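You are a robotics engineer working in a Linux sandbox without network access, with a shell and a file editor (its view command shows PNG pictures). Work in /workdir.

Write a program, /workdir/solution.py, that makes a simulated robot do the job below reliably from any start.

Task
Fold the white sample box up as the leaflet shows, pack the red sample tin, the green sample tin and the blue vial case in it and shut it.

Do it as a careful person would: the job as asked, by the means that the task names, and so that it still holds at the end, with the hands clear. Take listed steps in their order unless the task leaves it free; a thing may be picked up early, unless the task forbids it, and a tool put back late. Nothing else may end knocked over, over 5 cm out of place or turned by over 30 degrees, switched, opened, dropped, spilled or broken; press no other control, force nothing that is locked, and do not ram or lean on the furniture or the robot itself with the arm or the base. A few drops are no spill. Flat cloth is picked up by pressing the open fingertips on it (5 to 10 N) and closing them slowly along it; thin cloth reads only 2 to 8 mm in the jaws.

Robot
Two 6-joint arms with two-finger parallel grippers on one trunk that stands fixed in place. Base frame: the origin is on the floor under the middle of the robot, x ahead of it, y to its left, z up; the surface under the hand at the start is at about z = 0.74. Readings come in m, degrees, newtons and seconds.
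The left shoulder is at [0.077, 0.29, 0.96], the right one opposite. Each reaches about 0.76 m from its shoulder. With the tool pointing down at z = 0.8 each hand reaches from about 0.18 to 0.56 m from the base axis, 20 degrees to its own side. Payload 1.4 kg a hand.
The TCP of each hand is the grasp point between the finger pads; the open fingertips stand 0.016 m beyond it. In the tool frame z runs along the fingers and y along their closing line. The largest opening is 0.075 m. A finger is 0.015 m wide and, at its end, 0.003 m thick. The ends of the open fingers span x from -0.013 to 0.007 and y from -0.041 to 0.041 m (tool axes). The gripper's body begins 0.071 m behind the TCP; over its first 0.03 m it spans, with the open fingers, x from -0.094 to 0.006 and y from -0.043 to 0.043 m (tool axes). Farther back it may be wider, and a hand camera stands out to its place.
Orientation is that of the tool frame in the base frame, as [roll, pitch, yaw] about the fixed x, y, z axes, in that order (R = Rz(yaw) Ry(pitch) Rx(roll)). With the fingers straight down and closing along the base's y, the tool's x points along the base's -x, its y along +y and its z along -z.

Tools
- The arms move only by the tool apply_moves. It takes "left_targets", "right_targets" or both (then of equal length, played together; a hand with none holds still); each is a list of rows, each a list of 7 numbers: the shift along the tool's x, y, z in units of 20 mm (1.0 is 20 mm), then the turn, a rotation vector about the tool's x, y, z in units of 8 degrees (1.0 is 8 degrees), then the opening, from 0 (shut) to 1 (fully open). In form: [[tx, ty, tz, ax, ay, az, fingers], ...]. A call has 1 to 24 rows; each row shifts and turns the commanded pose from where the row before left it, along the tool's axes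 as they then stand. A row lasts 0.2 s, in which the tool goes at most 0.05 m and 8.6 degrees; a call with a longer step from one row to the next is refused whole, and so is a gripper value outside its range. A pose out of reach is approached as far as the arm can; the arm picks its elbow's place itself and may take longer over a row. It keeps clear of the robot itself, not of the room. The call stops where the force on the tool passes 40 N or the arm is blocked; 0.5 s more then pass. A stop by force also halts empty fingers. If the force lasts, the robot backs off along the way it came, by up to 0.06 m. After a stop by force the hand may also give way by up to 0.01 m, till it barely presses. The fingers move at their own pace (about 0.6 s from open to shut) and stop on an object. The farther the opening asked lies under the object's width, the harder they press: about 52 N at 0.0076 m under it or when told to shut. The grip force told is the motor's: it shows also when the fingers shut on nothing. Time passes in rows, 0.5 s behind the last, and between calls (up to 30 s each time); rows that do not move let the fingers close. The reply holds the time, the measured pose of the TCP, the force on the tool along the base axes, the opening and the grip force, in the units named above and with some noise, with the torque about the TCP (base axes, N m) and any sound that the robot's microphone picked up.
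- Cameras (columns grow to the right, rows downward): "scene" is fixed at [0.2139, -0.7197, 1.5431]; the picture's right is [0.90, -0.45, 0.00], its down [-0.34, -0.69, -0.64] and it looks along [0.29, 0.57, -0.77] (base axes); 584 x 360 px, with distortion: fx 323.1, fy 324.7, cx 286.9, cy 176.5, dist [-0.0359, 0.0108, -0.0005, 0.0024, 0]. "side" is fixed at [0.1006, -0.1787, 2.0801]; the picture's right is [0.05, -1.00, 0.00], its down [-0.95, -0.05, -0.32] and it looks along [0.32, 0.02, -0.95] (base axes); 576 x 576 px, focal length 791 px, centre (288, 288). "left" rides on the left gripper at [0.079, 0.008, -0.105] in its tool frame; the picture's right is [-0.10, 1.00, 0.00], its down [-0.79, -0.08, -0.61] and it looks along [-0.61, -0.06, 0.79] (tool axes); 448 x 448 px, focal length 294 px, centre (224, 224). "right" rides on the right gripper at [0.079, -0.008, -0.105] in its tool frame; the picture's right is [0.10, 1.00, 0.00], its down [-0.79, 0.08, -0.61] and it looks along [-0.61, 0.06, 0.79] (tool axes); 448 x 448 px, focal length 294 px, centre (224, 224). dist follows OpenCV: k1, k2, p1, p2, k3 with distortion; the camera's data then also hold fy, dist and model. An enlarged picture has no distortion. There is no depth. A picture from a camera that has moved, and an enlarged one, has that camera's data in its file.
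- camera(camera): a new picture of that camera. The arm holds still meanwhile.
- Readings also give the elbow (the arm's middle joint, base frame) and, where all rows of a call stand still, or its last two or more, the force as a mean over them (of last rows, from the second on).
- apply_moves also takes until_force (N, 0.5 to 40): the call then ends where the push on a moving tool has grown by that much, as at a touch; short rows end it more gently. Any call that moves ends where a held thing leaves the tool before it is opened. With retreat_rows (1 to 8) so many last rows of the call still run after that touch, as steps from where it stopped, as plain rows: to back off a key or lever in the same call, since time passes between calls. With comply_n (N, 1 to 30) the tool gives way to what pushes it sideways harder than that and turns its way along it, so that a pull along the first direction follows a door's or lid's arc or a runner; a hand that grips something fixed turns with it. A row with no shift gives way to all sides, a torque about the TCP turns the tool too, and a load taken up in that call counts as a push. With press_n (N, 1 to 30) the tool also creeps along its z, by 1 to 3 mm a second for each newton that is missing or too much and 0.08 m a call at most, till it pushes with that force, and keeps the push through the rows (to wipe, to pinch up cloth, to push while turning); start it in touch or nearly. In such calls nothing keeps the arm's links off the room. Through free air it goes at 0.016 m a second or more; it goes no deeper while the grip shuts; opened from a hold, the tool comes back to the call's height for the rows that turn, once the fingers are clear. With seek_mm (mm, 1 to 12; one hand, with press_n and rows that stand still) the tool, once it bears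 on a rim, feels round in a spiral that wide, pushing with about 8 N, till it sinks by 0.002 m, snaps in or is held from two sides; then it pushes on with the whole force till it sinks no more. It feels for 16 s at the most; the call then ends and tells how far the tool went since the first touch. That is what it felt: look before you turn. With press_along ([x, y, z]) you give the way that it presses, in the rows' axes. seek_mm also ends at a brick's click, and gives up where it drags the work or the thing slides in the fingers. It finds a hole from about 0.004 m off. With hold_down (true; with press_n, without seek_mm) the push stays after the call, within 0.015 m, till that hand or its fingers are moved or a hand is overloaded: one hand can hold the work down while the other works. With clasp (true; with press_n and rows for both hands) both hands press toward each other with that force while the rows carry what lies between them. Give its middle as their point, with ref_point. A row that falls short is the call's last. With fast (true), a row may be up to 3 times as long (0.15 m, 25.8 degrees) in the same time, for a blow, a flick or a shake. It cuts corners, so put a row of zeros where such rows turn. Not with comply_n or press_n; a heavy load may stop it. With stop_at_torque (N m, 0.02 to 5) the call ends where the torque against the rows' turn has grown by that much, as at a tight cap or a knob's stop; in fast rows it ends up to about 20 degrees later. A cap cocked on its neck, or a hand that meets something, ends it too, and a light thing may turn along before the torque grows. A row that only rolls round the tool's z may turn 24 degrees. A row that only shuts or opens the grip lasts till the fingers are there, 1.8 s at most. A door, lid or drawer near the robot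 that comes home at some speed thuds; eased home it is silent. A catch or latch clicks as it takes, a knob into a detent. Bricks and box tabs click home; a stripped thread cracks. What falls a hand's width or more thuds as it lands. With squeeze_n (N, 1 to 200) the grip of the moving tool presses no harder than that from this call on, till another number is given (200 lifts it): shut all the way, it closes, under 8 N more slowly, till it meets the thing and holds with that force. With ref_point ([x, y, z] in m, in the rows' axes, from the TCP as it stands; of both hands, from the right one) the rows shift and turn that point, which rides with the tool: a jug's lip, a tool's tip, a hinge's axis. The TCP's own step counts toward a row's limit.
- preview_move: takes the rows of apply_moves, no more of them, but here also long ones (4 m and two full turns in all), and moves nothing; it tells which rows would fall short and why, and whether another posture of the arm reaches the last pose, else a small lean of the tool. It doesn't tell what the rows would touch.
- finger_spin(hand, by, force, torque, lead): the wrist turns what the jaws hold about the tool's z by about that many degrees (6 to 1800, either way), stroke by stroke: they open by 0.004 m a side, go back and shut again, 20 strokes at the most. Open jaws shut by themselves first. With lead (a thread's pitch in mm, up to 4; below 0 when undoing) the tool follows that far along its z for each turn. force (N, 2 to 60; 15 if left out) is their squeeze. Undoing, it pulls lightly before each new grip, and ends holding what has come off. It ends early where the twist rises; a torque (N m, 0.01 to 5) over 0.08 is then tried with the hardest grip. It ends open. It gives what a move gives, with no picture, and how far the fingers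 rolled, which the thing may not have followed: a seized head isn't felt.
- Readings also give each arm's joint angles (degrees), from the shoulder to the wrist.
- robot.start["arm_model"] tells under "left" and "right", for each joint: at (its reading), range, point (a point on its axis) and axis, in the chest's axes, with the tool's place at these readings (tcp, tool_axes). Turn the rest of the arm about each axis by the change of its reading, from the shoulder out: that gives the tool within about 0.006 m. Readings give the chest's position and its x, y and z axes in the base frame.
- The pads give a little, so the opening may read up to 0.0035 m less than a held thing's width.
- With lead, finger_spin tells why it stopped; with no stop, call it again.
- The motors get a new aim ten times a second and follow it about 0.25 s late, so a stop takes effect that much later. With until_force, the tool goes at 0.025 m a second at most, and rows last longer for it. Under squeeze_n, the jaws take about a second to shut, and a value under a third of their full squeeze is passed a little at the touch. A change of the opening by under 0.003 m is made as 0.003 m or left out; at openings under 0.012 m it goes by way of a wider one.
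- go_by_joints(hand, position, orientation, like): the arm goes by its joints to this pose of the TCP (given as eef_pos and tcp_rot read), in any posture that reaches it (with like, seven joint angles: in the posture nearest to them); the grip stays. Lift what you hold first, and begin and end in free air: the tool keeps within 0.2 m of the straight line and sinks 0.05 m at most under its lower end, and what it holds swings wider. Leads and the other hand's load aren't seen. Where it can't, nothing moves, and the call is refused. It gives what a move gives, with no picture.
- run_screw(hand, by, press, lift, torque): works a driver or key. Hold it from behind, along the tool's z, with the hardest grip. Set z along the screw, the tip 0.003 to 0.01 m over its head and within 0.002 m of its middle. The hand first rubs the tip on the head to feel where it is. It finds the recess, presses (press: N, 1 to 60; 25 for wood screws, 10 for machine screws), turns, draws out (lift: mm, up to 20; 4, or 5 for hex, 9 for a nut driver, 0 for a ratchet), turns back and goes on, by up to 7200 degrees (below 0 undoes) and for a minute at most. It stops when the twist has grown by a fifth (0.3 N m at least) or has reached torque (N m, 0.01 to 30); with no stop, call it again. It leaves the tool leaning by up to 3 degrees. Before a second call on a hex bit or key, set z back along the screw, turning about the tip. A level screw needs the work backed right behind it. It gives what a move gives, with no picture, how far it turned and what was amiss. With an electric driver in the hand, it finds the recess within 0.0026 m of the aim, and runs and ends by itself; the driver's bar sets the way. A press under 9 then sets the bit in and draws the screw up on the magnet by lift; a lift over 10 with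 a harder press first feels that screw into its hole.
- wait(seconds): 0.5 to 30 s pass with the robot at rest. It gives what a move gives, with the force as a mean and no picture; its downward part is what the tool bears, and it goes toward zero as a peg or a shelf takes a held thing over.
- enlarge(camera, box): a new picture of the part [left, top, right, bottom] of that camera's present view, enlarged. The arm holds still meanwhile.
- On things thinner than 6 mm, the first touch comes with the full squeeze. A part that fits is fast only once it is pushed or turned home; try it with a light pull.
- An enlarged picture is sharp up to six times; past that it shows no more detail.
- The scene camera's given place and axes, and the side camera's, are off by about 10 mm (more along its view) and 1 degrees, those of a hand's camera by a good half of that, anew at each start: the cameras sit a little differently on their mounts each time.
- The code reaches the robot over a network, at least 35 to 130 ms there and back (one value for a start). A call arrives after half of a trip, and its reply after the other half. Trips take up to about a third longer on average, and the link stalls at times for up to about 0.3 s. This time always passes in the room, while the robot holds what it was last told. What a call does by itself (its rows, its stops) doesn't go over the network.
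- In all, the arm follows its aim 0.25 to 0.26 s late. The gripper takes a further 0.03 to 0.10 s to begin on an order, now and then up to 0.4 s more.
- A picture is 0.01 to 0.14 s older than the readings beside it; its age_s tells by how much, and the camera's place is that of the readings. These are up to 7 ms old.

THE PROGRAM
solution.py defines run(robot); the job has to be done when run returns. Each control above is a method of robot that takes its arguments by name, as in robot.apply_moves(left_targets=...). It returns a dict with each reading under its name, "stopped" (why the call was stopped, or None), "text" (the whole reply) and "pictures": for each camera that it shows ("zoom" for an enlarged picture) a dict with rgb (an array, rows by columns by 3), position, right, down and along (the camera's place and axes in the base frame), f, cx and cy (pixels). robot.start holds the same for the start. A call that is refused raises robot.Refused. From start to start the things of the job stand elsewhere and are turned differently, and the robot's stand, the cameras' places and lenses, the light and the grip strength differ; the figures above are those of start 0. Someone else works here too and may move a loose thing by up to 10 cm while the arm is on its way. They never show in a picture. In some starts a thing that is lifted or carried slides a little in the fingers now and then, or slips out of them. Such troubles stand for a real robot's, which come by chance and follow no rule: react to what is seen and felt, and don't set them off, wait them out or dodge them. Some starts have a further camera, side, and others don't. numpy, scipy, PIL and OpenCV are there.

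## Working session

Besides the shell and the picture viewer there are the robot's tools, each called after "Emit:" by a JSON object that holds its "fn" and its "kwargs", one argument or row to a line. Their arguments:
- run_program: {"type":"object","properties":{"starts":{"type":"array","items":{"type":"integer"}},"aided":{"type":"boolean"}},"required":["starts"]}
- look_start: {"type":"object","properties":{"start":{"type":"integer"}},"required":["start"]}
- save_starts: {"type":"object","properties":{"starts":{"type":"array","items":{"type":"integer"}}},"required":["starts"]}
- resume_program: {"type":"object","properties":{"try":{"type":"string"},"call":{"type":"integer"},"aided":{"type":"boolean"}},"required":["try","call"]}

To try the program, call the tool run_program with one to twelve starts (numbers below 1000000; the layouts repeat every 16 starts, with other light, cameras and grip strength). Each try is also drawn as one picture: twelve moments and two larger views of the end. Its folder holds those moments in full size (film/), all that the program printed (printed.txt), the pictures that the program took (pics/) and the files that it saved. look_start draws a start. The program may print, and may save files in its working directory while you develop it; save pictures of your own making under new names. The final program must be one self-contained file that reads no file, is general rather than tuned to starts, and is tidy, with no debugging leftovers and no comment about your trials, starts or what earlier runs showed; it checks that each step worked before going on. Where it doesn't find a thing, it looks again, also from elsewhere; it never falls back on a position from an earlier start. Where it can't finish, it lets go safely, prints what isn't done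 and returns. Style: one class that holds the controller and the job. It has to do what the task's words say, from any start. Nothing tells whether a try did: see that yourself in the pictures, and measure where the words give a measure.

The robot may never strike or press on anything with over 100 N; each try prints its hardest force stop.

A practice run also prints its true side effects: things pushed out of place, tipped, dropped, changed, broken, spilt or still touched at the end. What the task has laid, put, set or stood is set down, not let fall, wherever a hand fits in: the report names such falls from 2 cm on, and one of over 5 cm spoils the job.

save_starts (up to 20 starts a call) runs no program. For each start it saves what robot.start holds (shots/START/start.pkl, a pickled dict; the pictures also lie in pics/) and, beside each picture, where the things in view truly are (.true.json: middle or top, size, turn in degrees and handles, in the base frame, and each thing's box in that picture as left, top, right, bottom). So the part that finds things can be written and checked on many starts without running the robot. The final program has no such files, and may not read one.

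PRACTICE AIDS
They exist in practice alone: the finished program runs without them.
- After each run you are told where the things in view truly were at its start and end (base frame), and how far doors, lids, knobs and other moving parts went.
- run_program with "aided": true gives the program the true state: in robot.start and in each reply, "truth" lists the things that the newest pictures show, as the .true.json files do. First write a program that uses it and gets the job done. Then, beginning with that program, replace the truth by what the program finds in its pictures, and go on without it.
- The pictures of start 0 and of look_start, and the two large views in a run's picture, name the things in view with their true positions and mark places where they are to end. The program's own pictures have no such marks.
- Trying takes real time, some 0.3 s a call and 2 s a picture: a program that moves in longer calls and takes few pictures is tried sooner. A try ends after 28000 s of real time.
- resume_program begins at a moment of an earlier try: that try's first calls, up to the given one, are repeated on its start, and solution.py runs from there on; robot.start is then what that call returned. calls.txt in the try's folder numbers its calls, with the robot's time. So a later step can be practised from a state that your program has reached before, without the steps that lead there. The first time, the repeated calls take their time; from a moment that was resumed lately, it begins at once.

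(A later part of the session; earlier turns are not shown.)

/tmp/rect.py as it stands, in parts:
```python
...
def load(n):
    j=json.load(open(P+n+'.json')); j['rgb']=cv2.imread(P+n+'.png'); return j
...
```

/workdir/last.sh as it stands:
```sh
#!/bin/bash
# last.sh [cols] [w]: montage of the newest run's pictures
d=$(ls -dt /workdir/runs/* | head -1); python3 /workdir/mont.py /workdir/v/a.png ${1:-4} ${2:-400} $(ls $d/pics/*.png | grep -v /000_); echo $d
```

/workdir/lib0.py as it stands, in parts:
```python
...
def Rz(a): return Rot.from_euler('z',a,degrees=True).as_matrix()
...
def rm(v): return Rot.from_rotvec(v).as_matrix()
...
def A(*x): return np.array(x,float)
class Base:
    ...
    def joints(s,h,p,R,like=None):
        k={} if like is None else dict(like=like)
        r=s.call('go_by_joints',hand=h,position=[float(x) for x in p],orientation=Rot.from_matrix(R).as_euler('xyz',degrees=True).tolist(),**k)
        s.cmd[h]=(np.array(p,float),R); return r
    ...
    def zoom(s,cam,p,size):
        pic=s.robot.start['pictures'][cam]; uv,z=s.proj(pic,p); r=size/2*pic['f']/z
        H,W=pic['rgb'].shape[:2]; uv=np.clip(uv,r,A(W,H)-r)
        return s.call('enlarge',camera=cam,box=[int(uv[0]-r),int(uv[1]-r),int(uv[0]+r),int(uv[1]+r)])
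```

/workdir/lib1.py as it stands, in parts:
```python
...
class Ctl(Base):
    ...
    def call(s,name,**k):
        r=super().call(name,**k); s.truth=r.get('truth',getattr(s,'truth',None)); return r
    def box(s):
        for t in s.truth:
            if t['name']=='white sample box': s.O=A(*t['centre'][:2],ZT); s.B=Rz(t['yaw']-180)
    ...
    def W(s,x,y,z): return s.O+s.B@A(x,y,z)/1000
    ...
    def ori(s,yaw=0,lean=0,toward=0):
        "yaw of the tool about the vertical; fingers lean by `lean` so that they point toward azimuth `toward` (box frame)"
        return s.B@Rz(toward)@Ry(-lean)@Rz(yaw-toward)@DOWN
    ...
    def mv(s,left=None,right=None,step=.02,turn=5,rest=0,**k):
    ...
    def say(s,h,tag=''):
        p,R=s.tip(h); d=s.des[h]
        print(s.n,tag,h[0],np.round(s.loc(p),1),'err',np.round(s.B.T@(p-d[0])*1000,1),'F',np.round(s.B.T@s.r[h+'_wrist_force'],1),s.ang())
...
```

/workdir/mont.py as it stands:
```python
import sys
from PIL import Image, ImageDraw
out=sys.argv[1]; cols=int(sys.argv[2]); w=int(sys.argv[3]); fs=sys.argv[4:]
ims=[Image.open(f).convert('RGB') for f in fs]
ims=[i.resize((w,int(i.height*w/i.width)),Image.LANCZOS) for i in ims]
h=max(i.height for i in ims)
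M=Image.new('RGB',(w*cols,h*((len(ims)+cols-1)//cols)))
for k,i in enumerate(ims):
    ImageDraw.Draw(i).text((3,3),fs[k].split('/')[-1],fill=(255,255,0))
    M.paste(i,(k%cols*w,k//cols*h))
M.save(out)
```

Emit:
{"fn": "run_program", "kwargs": {
  "starts": [1],
  "aided": true
}}

```text
start 1: the program ran to its end; ended at 69 s after 42 calls; force stops 0; side effects: shipper is still touched; picture: runs/008_start1/film.png
truly, at the start (base frame, m): white sample box middle [0.413, -0.06, 0.741], turned -168.0 degrees; red sample tin middle [0.609, 0.261, 0.75], turned -163.0 degrees; white sample box inside top [0.413, -0.062, 0.743], turned -168.0 degrees; green sample tin middle [0.442, 0.226, 0.75], turned -116.0 degrees; blue vial case middle [0.313, 0.186, 0.75], turned -86.0 degrees; white sample box right side middle [0.304, -0.084, 0.741], turned to 0.0 degrees (shut 90.0, open 0.0); white sample box right back ear middle [0.327, -0.187, 0.741], turned to 0.0 degrees (shut 90.0, open 0.0); white sample box back wall middle [0.435, -0.164, 0.741], turned to -0.0 degrees (shut 90.0, open 0.0); white sample box right front ear middle [0.281, 0.021, 0.741], turned to -0.0 degrees (shut 90.0, open 0.0); white sample box inner wall middle [0.378, 0.098, 0.741], turned to 0.0 degrees (shut 90.0, open 0.0); white sample box front wall middle [0.39, 0.044, 0.741], turned to -0.0 degrees (shut 90.0, open 0.0); white sample box right lid wing middle [0.359, -0.287, 0.741], turned to 0.0 degrees (shut 90.0, open 0.0); white sample box wall top middle [0.384, 0.071, 0.741], turned to -0.0 degrees (shut 90.0, open 0.0); white sample box lid middle [0.457, -0.263, 0.741], turned to 0.0 degrees (shut 90.0, open 0.0); white sample box left side middle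 [0.521, -0.036, 0.741], turned to 0.0 degrees (shut 90.0, open 0.0); white sample box left back ear middle [0.544, -0.139, 0.741], turned to 0.0 degrees (shut 90.0, open 0.0)
truly, at the end (base frame, m): white sample box middle [0.415, -0.063, 0.741], turned -168.0 degrees; red sample tin middle [0.609, 0.261, 0.75], turned -163.0 degrees; white sample box inside top [0.415, -0.064, 0.743], turned -168.0 degrees; green sample tin middle [0.442, 0.226, 0.75], turned -116.0 degrees; blue vial case middle [0.313, 0.186, 0.75], turned -86.0 degrees; white sample box front wall middle [0.392, 0.041, 0.741], turned to 0.0 degrees (shut 90.0, open 0.0); white sample box wall top middle [0.386, 0.068, 0.742], turned to -0.0 degrees (shut 90.0, open 0.0); white sample box right back ear middle [0.329, -0.19, 0.742], turned to -0.0 degrees (shut 90.0, open 0.0); white sample box right side middle [0.306, -0.087, 0.742], turned to 0.2 degrees (shut 90.0, open 0.0); white sample box inner wall middle [0.38, 0.095, 0.742], turned to -0.0 degrees (shut 90.0, open 0.0); white sample box left front ear middle [0.5, 0.066, 0.742], turned to 0.0 degrees (shut 90.0, open 0.0); white sample box right front ear middle [0.283, 0.018, 0.742], turned to 0.0 degrees (shut 90.0, open 0.0); white sample box left side middle [0.523, -0.039, 0.741], turned to 0.0 degrees (shut 90.0, open 0.0); white sample box back wall middle [0.437, -0.167, 0.741], turned to -0.0 degrees (shut 90.0, open 0.0); white sample box right lid wing middle [0.361, -0.29, 0.742], turned to -0.0 degrees (shut 90.0, open 0.0); white sample box left back ear middle [0.546, -0.142, 0.742], turned to -0.0 degrees (shut 90.0, open 0.0)
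truly, parts that move: white sample box right side turns from 90 (shut) to 0 (open) degrees: 0 at the start, 0 to 0.2 on the way, 0.2 at the end; white sample box right back ear turns from 90 (shut) to 0 (open) degrees: 0 at the start, 0 to 0 on the way, -0 at the end; white sample box back wall turns from 90 (shut) to 0 (open) degrees: -0 at the start, -0 to -0 on the way, -0 at the end; white sample box right front ear turns from 90 (shut) to 0 (open) degrees: -0 at the start, -0 to -0 on the way, 0 at the end; white sample box inner wall turns from 90 (shut) to 0 (open) degrees: 0 at the start, 0 to 0 on the way, -0 at the end; white sample box front wall turns from 90 (shut) to 0 (open) degrees: -0 at the start, -0 to -0 on the way, 0 at the end; white sample box right lid wing turns from 90 (shut) to 0 (open) degrees: 0 at the start, 0 to 0 on the way, -0 at the end; white sample box wall top turns from 90 (shut) to 0 (open) degrees: -0 at the start, -0 to -0 on the way, -0 at the end
 -0.6] F [-5.3 -0.3  4.8]  | box [-0. -1.  1.] yaw -168.0 tilt 0
17  r [-148.7  -47.6    1.9] err [-22.7  -2.6  -1. ] F [-5.3 -0.2  4.7]  | box [-0. -1.  1.] yaw -168.0 tilt 0
19 3 r [-132.4  -42.6    5.5] err [-6.5  2.4  0.5] F [ 0.1  0.9 -1.5]  | box [-0. -1.  1.] yaw -168.0 tilt 0
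20 6 r [-132.   -42.6    6.8] err [-6.2  2.4 -0.8] F [ 0.8  0.5 -3.1]  | box [-0. -1.  1.] yaw -168.0 tilt 0
21 10 r [-129.   -42.6   10.9] err [-3.6  2.4 -0.1] F [-0.5  1.3 -3.2]  | box [-0. -1.  1.] yaw -168.0 tilt 0
22 20 r [-126.   -41.9   19. ] err [-2.4  3.1 -0.3] F [-1.   0.3 -2.5]  | box [-0. -1.  1.] yaw -168.0 tilt 0
23 30 r [-123.1  -41.8   26.4] err [-2.3  3.2 -0.8] F [-0.7  0.7 -2.3]  | box [-0. -1.  1.] yaw -168.0 tilt 0
24 45 r [-116.2  -42.4   35.9] err [-1.8  2.6 -1.5] F [-0.2  0.2 -2.6]  | box [-0. -1.  1.] yaw -168.0 tilt 0
25 60 r [-108.3  -42.1   43. ] err [-2.   2.9 -2.3] F [-3.8 -0.3  0.5]  | box [-0. -1.  1.] yaw -168.0 tilt 0
28 back r [-162.7  -47.4   33.5] err [-2.7 -2.4 -1.5] F [ 3.6  0.4 -1.4]  | box [-0. -1.  1.] yaw -168.0 tilt 0
29 back r [-161.1  -46.1   33.8] err [-1.1 -1.1 -1.2] F [ 3.   0.1 -1.8]  | box [ 1. -1.  1.] yaw -168.0 tilt 0
30 push r [-97.4 -43.6  31.8] err [ 2.6  1.4 -0.2] F [-0.7  0.6 -2.3]  | box [ 1. -1.  1.] yaw -168.0 tilt 0
31    free r [-147.7  -46.3   30.4] err [-2.7 -1.3 -1.6] F [ 3.7  1.2 -1.2]  | box [ 1. -2.  1.] yaw -168.0 tilt 0
32 push r [-87.5 -43.6  31.3] err [ 2.5  1.4 -0.7] F [-3.9  0.1  0.4]  | box [ 1. -2.  1.] yaw -168.0 tilt 0
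33    free r [-149.1  -46.9   30.3] err [-4.1 -1.9 -1.7] F [ 2.7 -0.2 -1.3]  | box [ 1. -2.  1.] yaw -168.0 tilt 0
34 push r [-78.6 -43.1  31.1] err [ 1.4  1.9 -0.9] F [-3.9  0.3  1. ]  | box [ 1. -2.  1.] yaw -168.0 tilt 0
35    free r [-149.2  -46.7   30.6] err [-4.2 -1.7 -1.4] F [ 3.3  0.5 -2. ]  | box [ 1. -2.  1.] yaw -168.0 tilt 0
36 push r [-68. -44.  32.] err [2. 1. 0.] F [-2.7 -0.8  1.3]  | box [ 1. -2.  1.] yaw -168.0 tilt 0
37    free r [-149.   -47.2   30.9] err [-4.  -2.2 -1.1] F [ 2.2  0.1 -1.4]  | box [ 1. -2.  1.] yaw -168.0 tilt 0
38 push r [-58.1 -43.4  31.9] err [ 1.9  1.6 -0.1] F [-3.3 -0.5  1. ]  | box [ 1. -2.  1.] yaw -168.0 tilt 0
39    free r [-148.   -46.8   30.4] err [-3.  -1.8 -1.6] F [ 3.7  0.6 -1.2]  | box [ 1. -2.  1.] yaw -168.0 tilt 0
40 5s r [-145.5  -45.6   31. ] err [-0.5 -0.6 -1. ] F [ 3.2  0.2 -0.7]  | box [ 0. -3.  1.] yaw -168.0 tilt 0
41 10s r [-145.8  -45.5   31. ] err [-0.8 -0.5 -1. ] F [ 2.2 -0.2 -0.8]  | box [ 1. -3.  1.] yaw -168.0 tilt 0
```

```bash
cd /workdir; d=$(./last.sh); head -n 17 $d/printed.txt | cut -d'|' -f1
```

```text
6 touch l [-0.8 55.3 18. ] err [-0.8  0.3  8. ] F [-1.8  3.   7.9]  
11 touch r [-153.8  -46.3    2.7] err [-3.8 -1.3  4.7] F [-1.6 -1.7 12.2]  
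12  r [-156.1  -46.9    7.6] err [-2.1 -1.9 -1.8] F [ 2.4 -0.2 -2. ]  
13  r [-150.1  -45.7    3.9] err [-0.1 -0.7  0.5] F [-3.3 -0.6  3.7]  
14  r [-150.1  -45.9    3.4] err [-6.1 -0.9  0.5] F [-3.9 -0.3  4.4]  
15  r [-149.6  -46.5    2.8] err [-11.6  -1.5  -0.1] F [-4.1  0.1  3.6]  
16  r [-149.3  -47.     2.4] err [-17.3  -2.   -0.6] F [-5.3 -0.3  4.8]  
17  r [-148.7  -47.6    1.9] err [-22.7  -2.6  -1. ] F [-5.3 -0.2  4.7]  
19 3 r [-132.4  -42.6    5.5] err [-6.5  2.4  0.5] F [ 0.1  0.9 -1.5]  
20 6 r [-132.   -42.6    6.8] err [-6.2  2.4 -0.8] F [ 0.8  0.5 -3.1]  
21 10 r [-129.   -42.6   10.9] err [-3.6  2.4 -0.1] F [-0.5  1.3 -3.2]  
22 20 r [-126.   -41.9   19. ] err [-2.4  3.1 -0.3] F [-1.   0.3 -2.5]  
23 30 r [-123.1  -41.8   26.4] err [-2.3  3.2 -0.8] F [-0.7  0.7 -2.3]  
24 45 r [-116.2  -42.4   35.9] err [-1.8  2.6 -1.5] F [-0.2  0.2 -2.6]  
25 60 r [-108.3  -42.1   43. ] err [-2.   2.9 -2.3] F [-3.8 -0.3  0.5]  
28 back r [-162.7  -47.4   33.5] err [-2.7 -2.4 -1.5] F [ 3.6  0.4 -1.4]  
29 back r [-161.1  -46.1   33.8] err [-1.1 -1.1 -1.2] F [ 3.   0.1 -1.8]  
```

View /workdir/v/a.png

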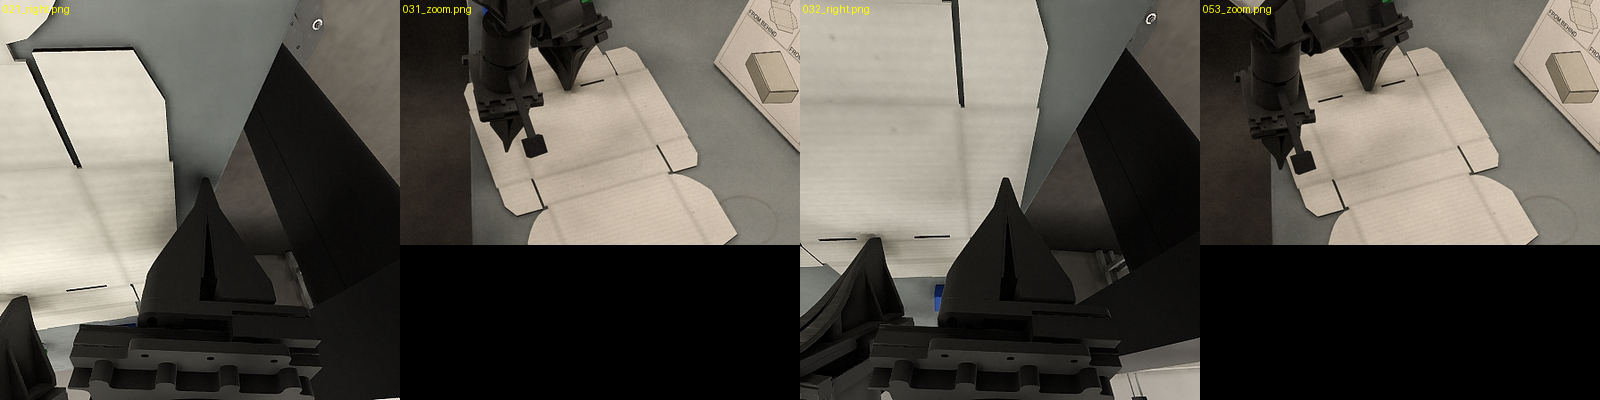

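```bash
cd /workdir; cat > e6.py <<'E'
def run(robot):
    s=Ctl(robot); L,R='left','right'
    s.mv(left=[(s.W(20,120,200),s.ori(-60,30,-60),0)],right=[(s.W(-150,-150,200),s.ori(60,0,0),0)],step=.04,turn=8)
    s.mv(left=[s.W(20,20,40)],rest=2); s.call('camera',camera='left')
    s.mv(left=[s.W(20,20,0)],step=.008); s.say(L); s.call('camera',camera='left')
    s.mv(left=[s.W(-45,20,0)],step=.008); s.say(L); s.call('camera',camera='side'); s.box(); s.say(L)
    y=-20
    s.mv(right=[(s.W(-155,y,60),s.ori(90,25,20))]);s.mv(right=[s.W(-150,y,-14)],rest=1); s.say(R); s.call('camera',camera='right')
    s.mv(right=[s.W(-128,y,-10)],step=.005); s.say(R)
    for x,z in ((-124,2),(-120,10),(-112,22),(-102,28),(-92,30),(-82,32),(-72,30),(-62,28),(-52,22)):
        s.mv(right=[s.W(-122,y,6),s.W(-105,y,z*.8),s.W(x,y,z)] if z>20 else [s.W(x,y,z)],step=.01); s.say(R,'push')
        if z>20: s.mv(right=[s.W(-105,y,20),s.W(-135,y,6)],step=.02); s.say(R,'   free')
        if x in (-120,-92): s.zoom('scene',s.O,.35)
    s.call('wait',seconds=5); s.say(R,'5s')
    s.call('wait',seconds=10); s.say(R,'15s')
    s.zoom('scene',s.O,.35)
E
cat lib0.py kin.py lib1.py e6.py > solution.py
```

```text
(no output)
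```

Emit:
{"fn": "run_program", "kwargs": {
  "starts": [1],
  "aided": true
}}

```text
start 1: the program ran to its end; ended at 61 s after 34 calls; force stops 0; side effects: shipper is still touched; picture: runs/009_start1/film.png
truly, at the start (base frame, m): white sample box middle [0.413, -0.06, 0.741], turned -168.0 degrees; red sample tin middle [0.609, 0.261, 0.75], turned -163.0 degrees; white sample box inside top [0.413, -0.062, 0.743], turned -168.0 degrees; green sample tin middle [0.442, 0.226, 0.75], turned -116.0 degrees; blue vial case middle [0.313, 0.186, 0.75], turned -86.0 degrees; white sample box right side middle [0.304, -0.084, 0.741], turned to 0.0 degrees (shut 90.0, open 0.0); white sample box right back ear middle [0.327, -0.187, 0.741], turned to 0.0 degrees (shut 90.0, open 0.0); white sample box back wall middle [0.435, -0.164, 0.741], turned to -0.0 degrees (shut 90.0, open 0.0); white sample box right front ear middle [0.281, 0.021, 0.741], turned to -0.0 degrees (shut 90.0, open 0.0); white sample box inner wall middle [0.378, 0.098, 0.741], turned to 0.0 degrees (shut 90.0, open 0.0); white sample box front wall middle [0.39, 0.044, 0.741], turned to -0.0 degrees (shut 90.0, open 0.0); white sample box right lid wing middle [0.359, -0.287, 0.741], turned to 0.0 degrees (shut 90.0, open 0.0); white sample box wall top middle [0.384, 0.071, 0.741], turned to -0.0 degrees (shut 90.0, open 0.0); white sample box lid middle [0.457, -0.263, 0.741], turned to 0.0 degrees (shut 90.0, open 0.0); white sample box left side middle [0.521, -0.036, 0.741], turned to 0.0 degrees (shut 90.0, open 0.0); white sample box left back ear middle [0.544, -0.139, 0.741], turned to 0.0 degrees (shut 90.0, open 0.0)
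truly, at the end (base frame, m): white sample box middle [0.388, -0.075, 0.741], turned -164.0 degrees; red sample tin middle [0.609, 0.261, 0.75], turned -163.0 degrees; white sample box inside top [0.389, -0.076, 0.743], turned -164.0 degrees; green sample tin middle [0.442, 0.226, 0.75], turned -116.0 degrees; blue vial case middle [0.313, 0.186, 0.75], turned -86.0 degrees; white sample box front wall middle [0.36, 0.028, 0.742], turned to 0.0 degrees (shut 90.0, open 0.0); white sample box wall top middle [0.352, 0.055, 0.742], turned to -0.0 degrees (shut 90.0, open 0.0); white sample box right side middle [0.281, -0.105, 0.742], turned to 0.1 degrees (shut 90.0, open 0.0); white sample box right back ear middle [0.31, -0.206, 0.742], turned to 0.1 degrees (shut 90.0, open 0.0); white sample box left side middle [0.495, -0.045, 0.742], turned to 0.1 degrees (shut 90.0, open 0.0); white sample box left front ear middle [0.466, 0.059, 0.742], turned to -0.0 degrees (shut 90.0, open 0.0); white sample box inner wall middle [0.345, 0.081, 0.742], turned to -0.0 degrees (shut 90.0, open 0.0); white sample box right front ear middle [0.252, -0.001, 0.742], turned to 0.0 degrees (shut 90.0, open 0.0); white sample box back wall middle [0.417, -0.177, 0.741], turned to 0.0 degrees (shut 90.0, open 0.0); white sample box left back ear middle [0.524, -0.147, 0.742], turned to 0.1 degrees (shut 90.0, open 0.0); white sample box right lid wing middle [0.348, -0.304, 0.742], turned to 0.0 degrees (shut 90.0, open 0.0)
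truly, parts that move: white sample box right side turns from 90 (shut) to 0 (open) degrees: 0 at the start, 0 to 0.1 on the way, 0.1 at the end; white sample box right back ear turns from 90 (shut) to 0 (open) degrees: 0 at the start, 0 to 0.1 on the way, 0.1 at the end; white sample box back wall turns from 90 (shut) to 0 (open) degrees: -0 at the start, -0 to -0 on the way, 0 at the end; white sample box right front ear turns from 90 (shut) to 0 (open) degrees: -0 at the start, -0 to -0 on the way, 0 at the end; white sample box inner wall turns from 90 (shut) to 0 (open) degrees: 0 at the start, 0 to 0 on the way, -0 at the end; white sample box front wall turns from 90 (shut) to 0 (open) degrees: -0 at the start, -0 to -0 on the way, 0 at the end; white sample box right lid wing turns from 90 (shut) to 0 (open) degrees: 0 at the start, 0 to 0 on the way, 0 at the end; white sample box wall top turns from 90 (shut) to 0 (open) degrees: -0 at the start, -0 to -0 on the way, -0 at the end
.9]  | box [-1.  0.  1.] yaw -165.0 tilt 0
13  r [-131.6  -21.    54.8] err [-3.6 -1.  64.8] F [-3.6 -1.4  1.5]  | box [-1.  0.  1.] yaw -165.0 tilt 0
14 push r [-120.5  -15.    72.8] err [ 3.5  5.  70.8] F [ 0.9  0.8 -2.1]  | box [-1.  0.  1.] yaw -165.0 tilt 0
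15 push r [-119.3  -16.1   79. ] err [ 0.7  3.9 69. ] F [-1.   0.1 -2.6]  | box [-1.  0.  1.] yaw -165.0 tilt 0
17 push r [-111.6  -17.8   93.9] err [ 0.4  2.2 71.9] F [3.1 0.9 0.1]  | box [-1.  0.  1.] yaw -165.0 tilt 0
18    free r [-147.2  -27.2   65.6] err [-12.2  -7.2  59.6] F [ 3.4  1.2 -0.4]  | box [-1.  0.  1.] yaw -165.0 tilt 0
19 push r [-101.4  -17.3   97.8] err [ 0.6  2.7 69.8] F [-0.1  0.5 -3. ]  | box [-2. -0.  1.] yaw -165.0 tilt 0
20    free r [-146.7  -27.6   65.7] err [-11.7  -7.6  59.7] F [2.6 0.9 0.2]  | box [-2. -0.  1.] yaw -165.0 tilt 0
21 push r [-95.9 -19.5  95.3] err [-3.9  0.5 65.3] F [-3.6 -0.9  0.4]  | box [-2. -0.  1.] yaw -165.0 tilt 0
22    free r [-146.7  -27.7   65.9] err [-11.7  -7.7  59.9] F [ 2.3  0.5 -0.1]  | box [-2. -0.  1.] yaw -165.0 tilt 0
24 push r [-85.8 -19.7  98.7] err [-3.8  0.3 66.7] F [-2.9 -1.1 -0.5]  | box [-2. -0.  1.] yaw -165.0 tilt 0
25    free r [-147.8  -27.9   65. ] err [-12.8  -7.9  59. ] F [ 2.   0.3 -1.2]  | box [-3. -0.  1.] yaw -165.0 tilt 0
26 push r [-75.8 -19.9  96.5] err [-3.8  0.1 66.5] F [-3.5 -1.  -0.3]  | box [-3. -0.  1.] yaw -165.0 tilt 0
27    free r [-147.8  -27.3   65.7] err [-12.8  -7.3  59.7] F [ 1.8  1.5 -1.6]  | box [-3. -0.  1.] yaw -165.0 tilt 0
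   MSG 28 right hand out of reach, approached as far as the arm can: row 10 (row 10: the arm would meet the other arm; short by 0.009 m and 0.0 degrees)
28 push r [-76.1 -19.5  93. ] err [-14.1   0.5  65. ] F [-3.3 -1.2 -0.4]  | box [-3. -0.  1.] yaw -165.0 tilt 0
29    free r [-157.1  -27.1   65.2] err [-22.1  -7.1  59.2] F [ 2.3  0.3 -1.1]  | box [-3. -0.  1.] yaw -165.0 tilt 0
   MSG 30 right hand out of reach, approached as far as the arm can: row 11 (row 11: the arm would meet the other arm; short by 0.009 m and 0.0 degrees)
30 push r [-76.5 -20.2  85.9] err [-24.5  -0.2  63.9] F [-4.3 -1.  -0.2]  | box [-4.  0.  1.] yaw -165.0 tilt 0
31    free r [-167.2  -27.9   64.3] err [-32.2  -7.9  58.3] F [ 2.5  0.4 -1.8]  | box [-4.  0.  1.] yaw -165.0 tilt 0
32 5s r [-164.7  -25.9   65.3] err [-29.7  -5.9  59.3] F [ 1.7  0.9 -0.9]  | box [-4. -1.  1.] yaw -164.0 tilt 0
33 15s r [-165.1  -25.9   65.2] err [-30.1  -5.9  59.2] F [2.2 1.1 0.2]  | box [-5. -1.  1.] yaw -164.0 tilt 0
```

```bash
cd /workdir; d=$(./last.sh); head -n 12 $d/printed.txt
```

```text
6  l [17.4 21.  15.5] err [-2.6  1.  15.5] F [-2.5  3.5 11.2]  | box [0. 0. 1.] yaw -168.0 tilt 0
8  l [-19.1   8.2  19.6] err [ 25.9 -11.8  19.6] F [ 4.1 -2.8  2.4]  | box [-22.  -9.   1.] yaw -165.0 tilt 0
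9  l [ 4.1 16.6 19.6] err [ 25.3 -13.1  19.6] F [ 4.  -3.   2.4]  | box [0. 0. 1.] yaw -165.0 tilt 0
   MSG 11 right hand out of reach, approached as far as the arm can: row 1 (row 1: the arm would meet the robot's body; short by 0.013 m and 1.0 degrees)
11  r [-158.   -22.8   50.9] err [-8.  -2.8 64.9] F [-0.4  1.1  1.9]  | box [-1.  0.  1.] yaw -165.0 tilt 0
13  r [-131.6  -21.    54.8] err [-3.6 -1.  64.8] F [-3.6 -1.4  1.5]  | box [-1.  0.  1.] yaw -165.0 tilt 0
14 push r [-120.5  -15.    72.8] err [ 3.5  5.  70.8] F [ 0.9  0.8 -2.1]  | box [-1.  0.  1.] yaw -165.0 tilt 0
15 push r [-119.3  -16.1   79. ] err [ 0.7  3.9 69. ] F [-1.   0.1 -2.6]  | box [-1.  0.  1.] yaw -165.0 tilt 0
17 push r [-111.6  -17.8   93.9] err [ 0.4  2.2 71.9] F [3.1 0.9 0.1]  | box [-1.  0.  1.] yaw -165.0 tilt 0
18    free r [-147.2  -27.2   65.6] err [-12.2  -7.2  59.6] F [ 3.4  1.2 -0.4]  | box [-1.  0.  1.] yaw -165.0 tilt 0
19 push r [-101.4  -17.3   97.8] err [ 0.6  2.7 69.8] F [-0.1  0.5 -3. ]  | box [-2. -0.  1.] yaw -165.0 tilt 0
20    free r [-146.7  -27.6   65.7] err [-11.7  -7.6  59.7] F [2.6 0.9 0.2]  | box [-2. -0.  1.] yaw -165.0 tilt 0
```

View /workdir/v/a.png

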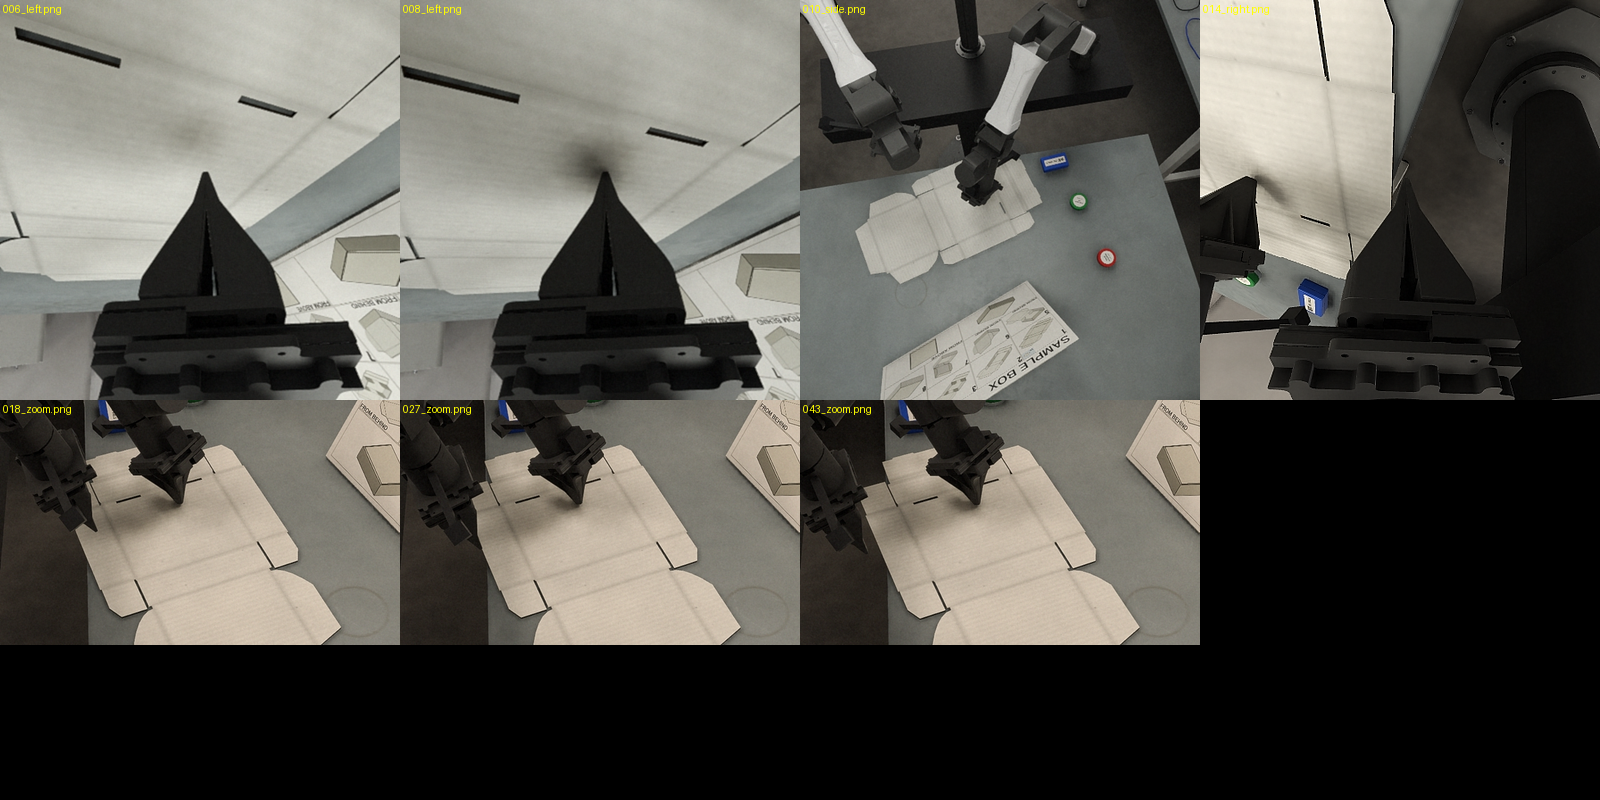

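```bash
cd /workdir
cat > vis.py <<'E'
import cv2
from scipy.ndimage import map_coordinates
def _mirror(half): return half+[(-x,y) for x,y in half[::-1]]
_HALF={ # name: parent, hinge point, hinge axis, outline, indices of the outline's segments that are creases
 'side':('base',(86.5,0),(0,-1),[(86.5,-78.2),(135.8,-78.2),(135.8,78.2),(86.5,78.2)],(0,2,3)),
 'fear':('side',(0,78.2),(1,0),[(90,78.2),(133.7,78.2),(133.7,117.8),(123.5,137.8),(90,137.8)],(0,)),
 'bear':('side',(0,-78.2),(-1,0),[(90,-78.2),(90,-134.3),(123.4,-134.3),(133.7,-114.5),(133.7,-78.2)],(4,)),
 'wing':('lid',(82.3,0),(0,-1),[(82.3,-137.4),(82.3,-276.4),(122.9,-260.2),(122.9,-182),(114.7,-165.4),(106.6,-152.9),(97.3,-143.2),(89.6,-138.4)],(0,))}
PANELS={'base':(None,(0,0),(1,0),_mirror([(86.5,-81.6),(86.5,81.6)]),(0,1,2,3)),
 'front':('base',(0,81.6),(1,0),_mirror([(86.4,81.6),(87.9,86.5),(87.9,130.6)]),(0,2,4,5)),
 'top':('front',(0,130.6),(1,0),_mirror([(83.5,130.6),(83.5,137.5)]),(1,3)),
 'inner':('top',(0,137.5),(1,0),_mirror([(83.5,137.5),(80.6,183.9),(65.1,183.9),(63.1,186.9),(32.2,186.9),(30,183.9)]),(2,4,6,8,11)),
 'back':('base',(0,-81.6),(-1,0),_mirror([(86.3,-130.6),(86.3,-81.6)]),(1,3)),
 'lid':('back',(0,-130.6),(-1,0),_mirror([(82.3,-283.2),(82.3,-130.6)]),(0,1,2,3)),
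 'flap':('lid',(0,-283.2),(-1,0),_mirror([(65,-323.3),(76.9,-283.2)]),(1,))}
for _n,(_p,_h,_a,_o,_c) in _HALF.items():
    for _s,_t in ((1,'+'),(-1,'-')):
        PANELS[_n+_t]=(_p+_t if _p=='side' else _p,(_s*_h[0],_h[1]),(_a[0],_s*_a[1]),[(_s*x,y) for x,y in _o],_c)
SLOTS=[[(s*29.6,72.5),(s*65.8,72.5),(s*65.8,77),(s*29.6,77)] for s in (1,-1)]
NAMES=list(PANELS)
def frames(ang):
    "panel -> (R, t) taking flat coordinates (mm) to box coordinates (mm)"
    F={'base':(np.eye(3),np.zeros(3))}
    for n in NAMES[1:]:
        par,h,a,_o,_c=PANELS[n]; R0,t0=F[par]; d=ang.get(n,0)
        if not d: F[n]=(R0,t0); continue
        h=A(*h,1.5); R=cv2.Rodrigues(A(*a,0)*np.radians(d))[0]; F[n]=(R0@R,t0+R0@(h-R@h))
    return F
def _samples(gap=4.):
    out=[]
    for k,n in enumerate(NAMES):
        loops=[(PANELS[n][3],PANELS[n][4],1)]+([(o,(),-1) for o in SLOTS] if n=='base' else [])
        for o,skip,sg in loops:
            o=np.array(o,float); e=np.roll(o,-1,0)-o; sg*=np.sign(np.sum(o[:,0]*e[:,1]-o[:,1]*e[:,0]))
            for i in range(len(o)):
                L=np.linalg.norm(e[i])
                if i in skip: continue
                m=max(1,int(round(L/gap))); t=e[i]/L
                out+=[(k,*(o[i]+e[i]*(j+.5)/m),*t,-t[1]*sg,t[0]*sg) for j in range(m)]
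    return np.array(out)
SAMP=_samples()
def inside(poly,p):
    o=np.array(poly,float); e=np.roll(o,-1,0)-o; sg=np.sign(np.sum(o[:,0]*e[:,1]-o[:,1]*e[:,0]))
    H=cv2.convexHull(o.astype(np.float32))[:,0].astype(float); e=np.roll(H,-1,0)-H; sg=np.sign(np.sum(H[:,0]*e[:,1]-H[:,1]*e[:,0]))
    return (sg*(e[:,0]*(p[:,None,1]-H[:,1])-e[:,1]*(p[:,None,0]-H[:,0]))>0).all(1)
class View:
    def __init__(s,pic):
        s.pic=pic; s.p=np.array(pic['position'],float); s.R=Rot.from_matrix(np.array([pic['right'],pic['down'],pic['along']]).T).as_matrix()
        s.f=A(pic['f'],pic.get('fy',pic['f'])); s.c=A(pic['cx'],pic['cy'])-.5; s.dist=pic.get('dist')
        s.rgb=np.asarray(pic['rgb']); g=s.rgb.astype(np.float32).mean(2); s.size=A(*g.shape[::-1])
        s.gray=cv2.GaussianBlur(g,(0,0),.7); s.white=np.percentile(s.gray,96)
        dark=(s.gray<.33*s.white).astype(np.uint8)
        dark=cv2.morphologyEx(dark,cv2.MORPH_OPEN,np.ones((9,9),np.uint8))
        s.dark=cv2.dilate(dark,np.ones((7,7),np.uint8))
    def pix(s,c):
        z=np.maximum(c[...,2:],1e-3); u=c[...,:2]/z
        if s.dist is not None:
            k1,k2,p1,p2,k3=s.dist; x,y=u[...,0],u[...,1]; r=np.minimum(x*x+y*y,2); d=1+r*(k1+r*(k2+r*k3))
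            u=np.stack([x*d+2*p1*x*y+p2*(r+2*x*x),y*d+p1*(r+2*y*y)+2*p2*x*y],-1)
        return u*s.f+s.c
    def at(s,im,uv,order=1): return map_coordinates(im,[uv[...,1],uv[...,0]],order=order,mode='nearest')
def edge_points(F,eye,idx,side=None):
    "points of the samples idx on the face that looks at the eye, with tangents and inward normals (box mm)"
    S=SAMP[idx]; k=S[:,0].astype(int); R=np.array([F[n][0] for n in NAMES])[k]; t=np.array([F[n][1] for n in NAMES])[k]
    P=R[:,:,0]*S[:,1:2]+R[:,:,1]*S[:,2:3]+t+1.5*R[:,:,2]
    if side is None: side=np.sign(((eye-P)*R[:,:,2]).sum(1))
    return P+1.5*side[:,None]*R[:,:,2],R[:,:,0]*S[:,3:4]+R[:,:,1]*S[:,4:5],R[:,:,0]*S[:,5:6]+R[:,:,1]*S[:,6:7],side,R[:,:,2]
def hidden(F,eye,P,own):
    h=np.zeros(len(P),bool)
    for k,n in enumerate(NAMES):
        R,t=F[n]; e=R.T@(eye-t)-A(0,0,1.5); p=(P-t)@R-A(0,0,1.5)
        m=(p[:,2]*e[2]<0)&(own!=k)
        if m.any():
            x=p[m]+(e-p[m])*(p[m,2]/(p[m,2]-e[2]))[:,None]; h[np.flatnonzero(m)[inside(PANELS[n][3],x[:,:2])]]=True
    return h
def match(v,F,Rc,eye,reach,use=None):
    "Rc, eye: camera in box coordinates. Finds the picture's edge next to each visible outline sample."
    idx=np.arange(len(SAMP)) if use is None else np.flatnonzero(np.isin(SAMP[:,0],[NAMES.index(n) for n in use]))
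    P,T,N,side,Z=edge_points(F,eye,idx); C=(P-eye)@Rc; uv=v.pix(C)
    ray=(eye-P)/np.linalg.norm(eye-P,axis=1)[:,None]
    ok=(C[:,2]>30)&(uv>3).all(1)&(uv<v.size-4).all(1)&(np.abs((ray*Z).sum(1))>.12)
    ok[ok]=~hidden(F,eye,P[ok],SAMP[idx[ok],0])
    idx,P,T,N,side,uv,C=(a[ok] for a in (idx,P,T,N,side,uv,C))
    t=v.pix(C+T@Rc)-uv; t/=np.linalg.norm(t,axis=1)[:,None]+1e-9; n=t[:,::-1]*A(1,-1); n*=-np.sign(((v.pix(C+N@Rc)-uv)*n).sum(1))[:,None]
    d=np.arange(-reach-3,reach+3.1,1.)
    G=uv[:,None]+d[:,None]*n[:,None]; I=sum(v.at(v.gray,G+o*t[:,None]) for o in (-1.5,0,1.5))/3
    g=(I[:,:-2]-I[:,2:])/v.white; gi=g[:,2:-2]
    good=(gi>=g[:,1:-3])&(gi>g[:,3:-1])&(gi>.05)&(I[:,:-6]>.45*v.white)&(v.at(v.dark,G[:,3:-3],0)==0)&(G[:,3:-3]>2).all(2)&(G[:,3:-3]<v.size-3).all(2)
    sc=np.where(good,np.minimum(gi,.15)*np.exp(-.7*(d[3:-3]/reach)**2),0); j=sc.argmax(1); r=np.arange(len(j)); hit=sc[r,j]>0
    a,b,c=g[r,j+1],g[r,j+2],g[r,j+3]; off=d[3:-3][j]+np.clip(.5*(a-c)/np.minimum(a-2*b+c,-1e-6),-.5,.5)
    clear=v.at(v.dark,uv,0)==0
    return dict(idx=idx[hit],side=side[hit],n=n[hit],uv=(uv+off[:,None]*n)[hit],off=off[hit],seen=idx[clear],all=uv)
def fit(views,model,sigma,reaches=(12,8,5,3,3),x=None,use=None,noise=1.):
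    "model(x) -> (angles, [(Rc, eye) per view]); x has the zero-mean prior sigma"
    sigma=np.array(sigma,float); x=np.zeros(len(sigma)) if x is None else np.array(x,float)
    for reach in reaches:
        ang,cams=model(x); F=frames(ang); M=[match(v,F,*c,reach,use) for v,c in zip(views,cams)]
        def res(x):
            ang,cams=model(x); F=frames(ang)
            return np.concatenate([((v.pix((edge_points(F,e,m['idx'],m['side'])[0]-e)@Rc)-m['uv'])*m['n']).sum(1) for v,(Rc,e),m in zip(views,cams,M)])
        r=res(x); J=np.array([(res(x+d*1e-3)-r)*1e3 for d in np.diag(sigma)]).T; dx=np.zeros(len(x))
        for c in np.geomspace(reach,max(reach/5,.7),6):
            w=1/(1+((r+J@dx)/c)**2)**2/(noise*max(1.5,reach/2))**2; H=J.T@(J*w[:,None])+np.eye(len(x)); dx=-np.linalg.solve(H,J.T@(w*r)+x/sigma)
        x=x+dx*sigma
    r=r+J@dx; inl=np.abs(r)<1.2
    return dict(x=x,sd=np.sqrt(np.diag(np.linalg.inv(H)))*sigma,cov=np.linalg.inv(H)*np.outer(sigma,sigma),n=int(inl.sum()),of=sum(len(m['seen']) for m in M),rms=float(np.sqrt(np.mean(r[inl]**2))) if inl.any() else 9,M=M,r=r)
def draw(v,ang,Rc,eye,m=None,k=2):
    im=cv2.resize(np.ascontiguousarray(v.rgb[...,::-1]),None,fx=k,fy=k,interpolation=cv2.INTER_CUBIC); F=frames(ang)
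    for u in match(v,F,Rc,eye,3)['all']: cv2.circle(im,tuple(int(round(a)) for a in ((u+.5)*k-.5)*4),5,(0,0,255),-1,cv2.LINE_AA,2)
    if m is not None:
        for u in m['uv']: cv2.circle(im,tuple(int(round(a)) for a in ((u+.5)*k-.5)*4),3,(0,255,0),-1,cv2.LINE_AA,2)
    return im
E
cat > dev.py <<'E'
import os,sys,glob,pickle
os.chdir('/workdir')
for _f in ('lib0.py','kin.py','vis.py'): exec(open(_f).read())
def loadpic(f):
    f=f.rsplit('.',1)[0]; j=json.load(open(f+'.json')); j['rgb']=cv2.imread(f+'.png')[...,::-1]; return j
LAY=np.load('layouts.npy')
def tile(ims,cols,w,out='v/a.png'):
    ims=[cv2.resize(i,(w,int(i.shape[0]*w/i.shape[1])),interpolation=cv2.INTER_AREA) for i in ims]; h=max(i.shape[0] for i in ims)
    M=np.zeros((h*((len(ims)+cols-1)//cols),w*cols,3),np.uint8)
    for k,i in enumerate(ims): M[k//cols*h:k//cols*h+i.shape[0],k%cols*w:k%cols*w+w]=i
    cv2.imwrite(out,M)
E
cat > /tmp/t1.py <<'E'
exec(open('/workdir/dev.py').read())
ims=[]
for s in range(16):
  st=pickle.load(open(f'shots/{s}/start.pkl','rb')); O=A(*LAY[s,:2],.74); B=Rz(np.degrees(LAY[s,2]))
  for h in ('right',):
    v=View(st['pictures'][h]); tcp=np.array(st[h+'_eef_pos'])
    def model(x):
        R=rm(np.radians(x[3:])); return {},[(B.T@R@v.R,B.T@(tcp+R@(v.p-tcp)-O)*1000+B.T@x[:3])]
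    t=time.time(); f=fit([v],model,[8,8,8,3,3,3],(30,30,20,14,8,5,3,3))
    print(s,h,np.round(f['x'],1),np.round(f['sd'],1),f['n'],f['of'],round(f['rms'],2),round(time.time()-t,2))
    ims.append(draw(v,{},*model(f['x'])[1][0]))
tile(ims[:8],4,448)
E
python3 /tmp/t1.py
```

```text
0 right [-4.1 -5.1  2.1  0.2  0.5 -1.6] [0.5 1.3 0.9 0.2 0.1 0.1] 360 360 0.27 0.03
1 right [ -9.  -13.7  10.9  -1.7   3.   -2.5] [0.5 0.7 0.4 0.1 0.1 0.1] 438 438 0.23 0.03
2 right [-1.5  0.2 -0.3  3.2 -2.8 -5.1] [0.5 0.7 0.6 0.1 0.1 0.1] 358 358 0.28 0.03
3 right [-7.8  1.2  2.4  0.7  0.7  0.4] [0.6 0.9 0.6 0.2 0.2 0.1] 372 373 0.26 0.03
4 right [ 2.   3.4 -7.5  2.  -0.7 -3. ] [0.8 0.9 1.  0.2 0.2 0.1] 370 370 0.23 0.03
5 right [-7.  -1.7  9.7 -0.  -0.6  0.1] [0.7 1.2 1.1 0.2 0.2 0.1] 372 375 0.28 0.03
6 right [ -2.2 -12.2   3.2  -1.4   1.8  -0.9] [0.9 0.7 0.5 0.1 0.2 0.1] 400 400 0.25 0.03
7 right [ 6.4  7.7 -7.3  1.7  2.2  2.5] [1.6 2.1 1.8 0.3 0.3 0.3] 172 172 0.17 0.02
8 right [  9.8  -5.3 -12.5  -2.2  -1.4   1.7] [0.4 1.  1.3 0.1 0.2 0.1] 359 359 0.26 0.04
9 right [-4.9 -7.6 -2.4 -0.1 -0.7  1. ] [1.5 1.1 1.3 0.2 0.4 0.1] 314 314 0.27 0.03
10 right [-4.7  7.6 -4.8  2.4 -5.4  1.5] [0.5 1.  0.9 0.1 0.2 0.1] 374 380 0.28 0.03
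11 right [ 5.3 -6.4 -3.2 -2.2  3.2  0.2] [0.7 1.8 1.3 0.3 0.2 0.2] 341 345 0.28 0.03
12 right [ 4.   5.5 -6.4  0.7 -1.5 -3.2] [0.6 0.9 0.7 0.2 0.2 0.1] 364 364 0.29 0.03
13 right [ 3.5  3.7  2.6  2.  -0.8 -2.3] [0.7 0.9 0.7 0.2 0.2 0.1] 350 351 0.29 0.03
14 right [-5.8  6.  -3.6  1.3 -1.3  0.3] [0.5 1.  1.2 0.2 0.2 0.1] 317 318 0.25 0.03
15 right [ -1.4 -10.4   2.6  -2.1   1.9   0.6] [0.6 0.8 0.5 0.1 0.2 0.1] 312 312 0.3 0.03
```

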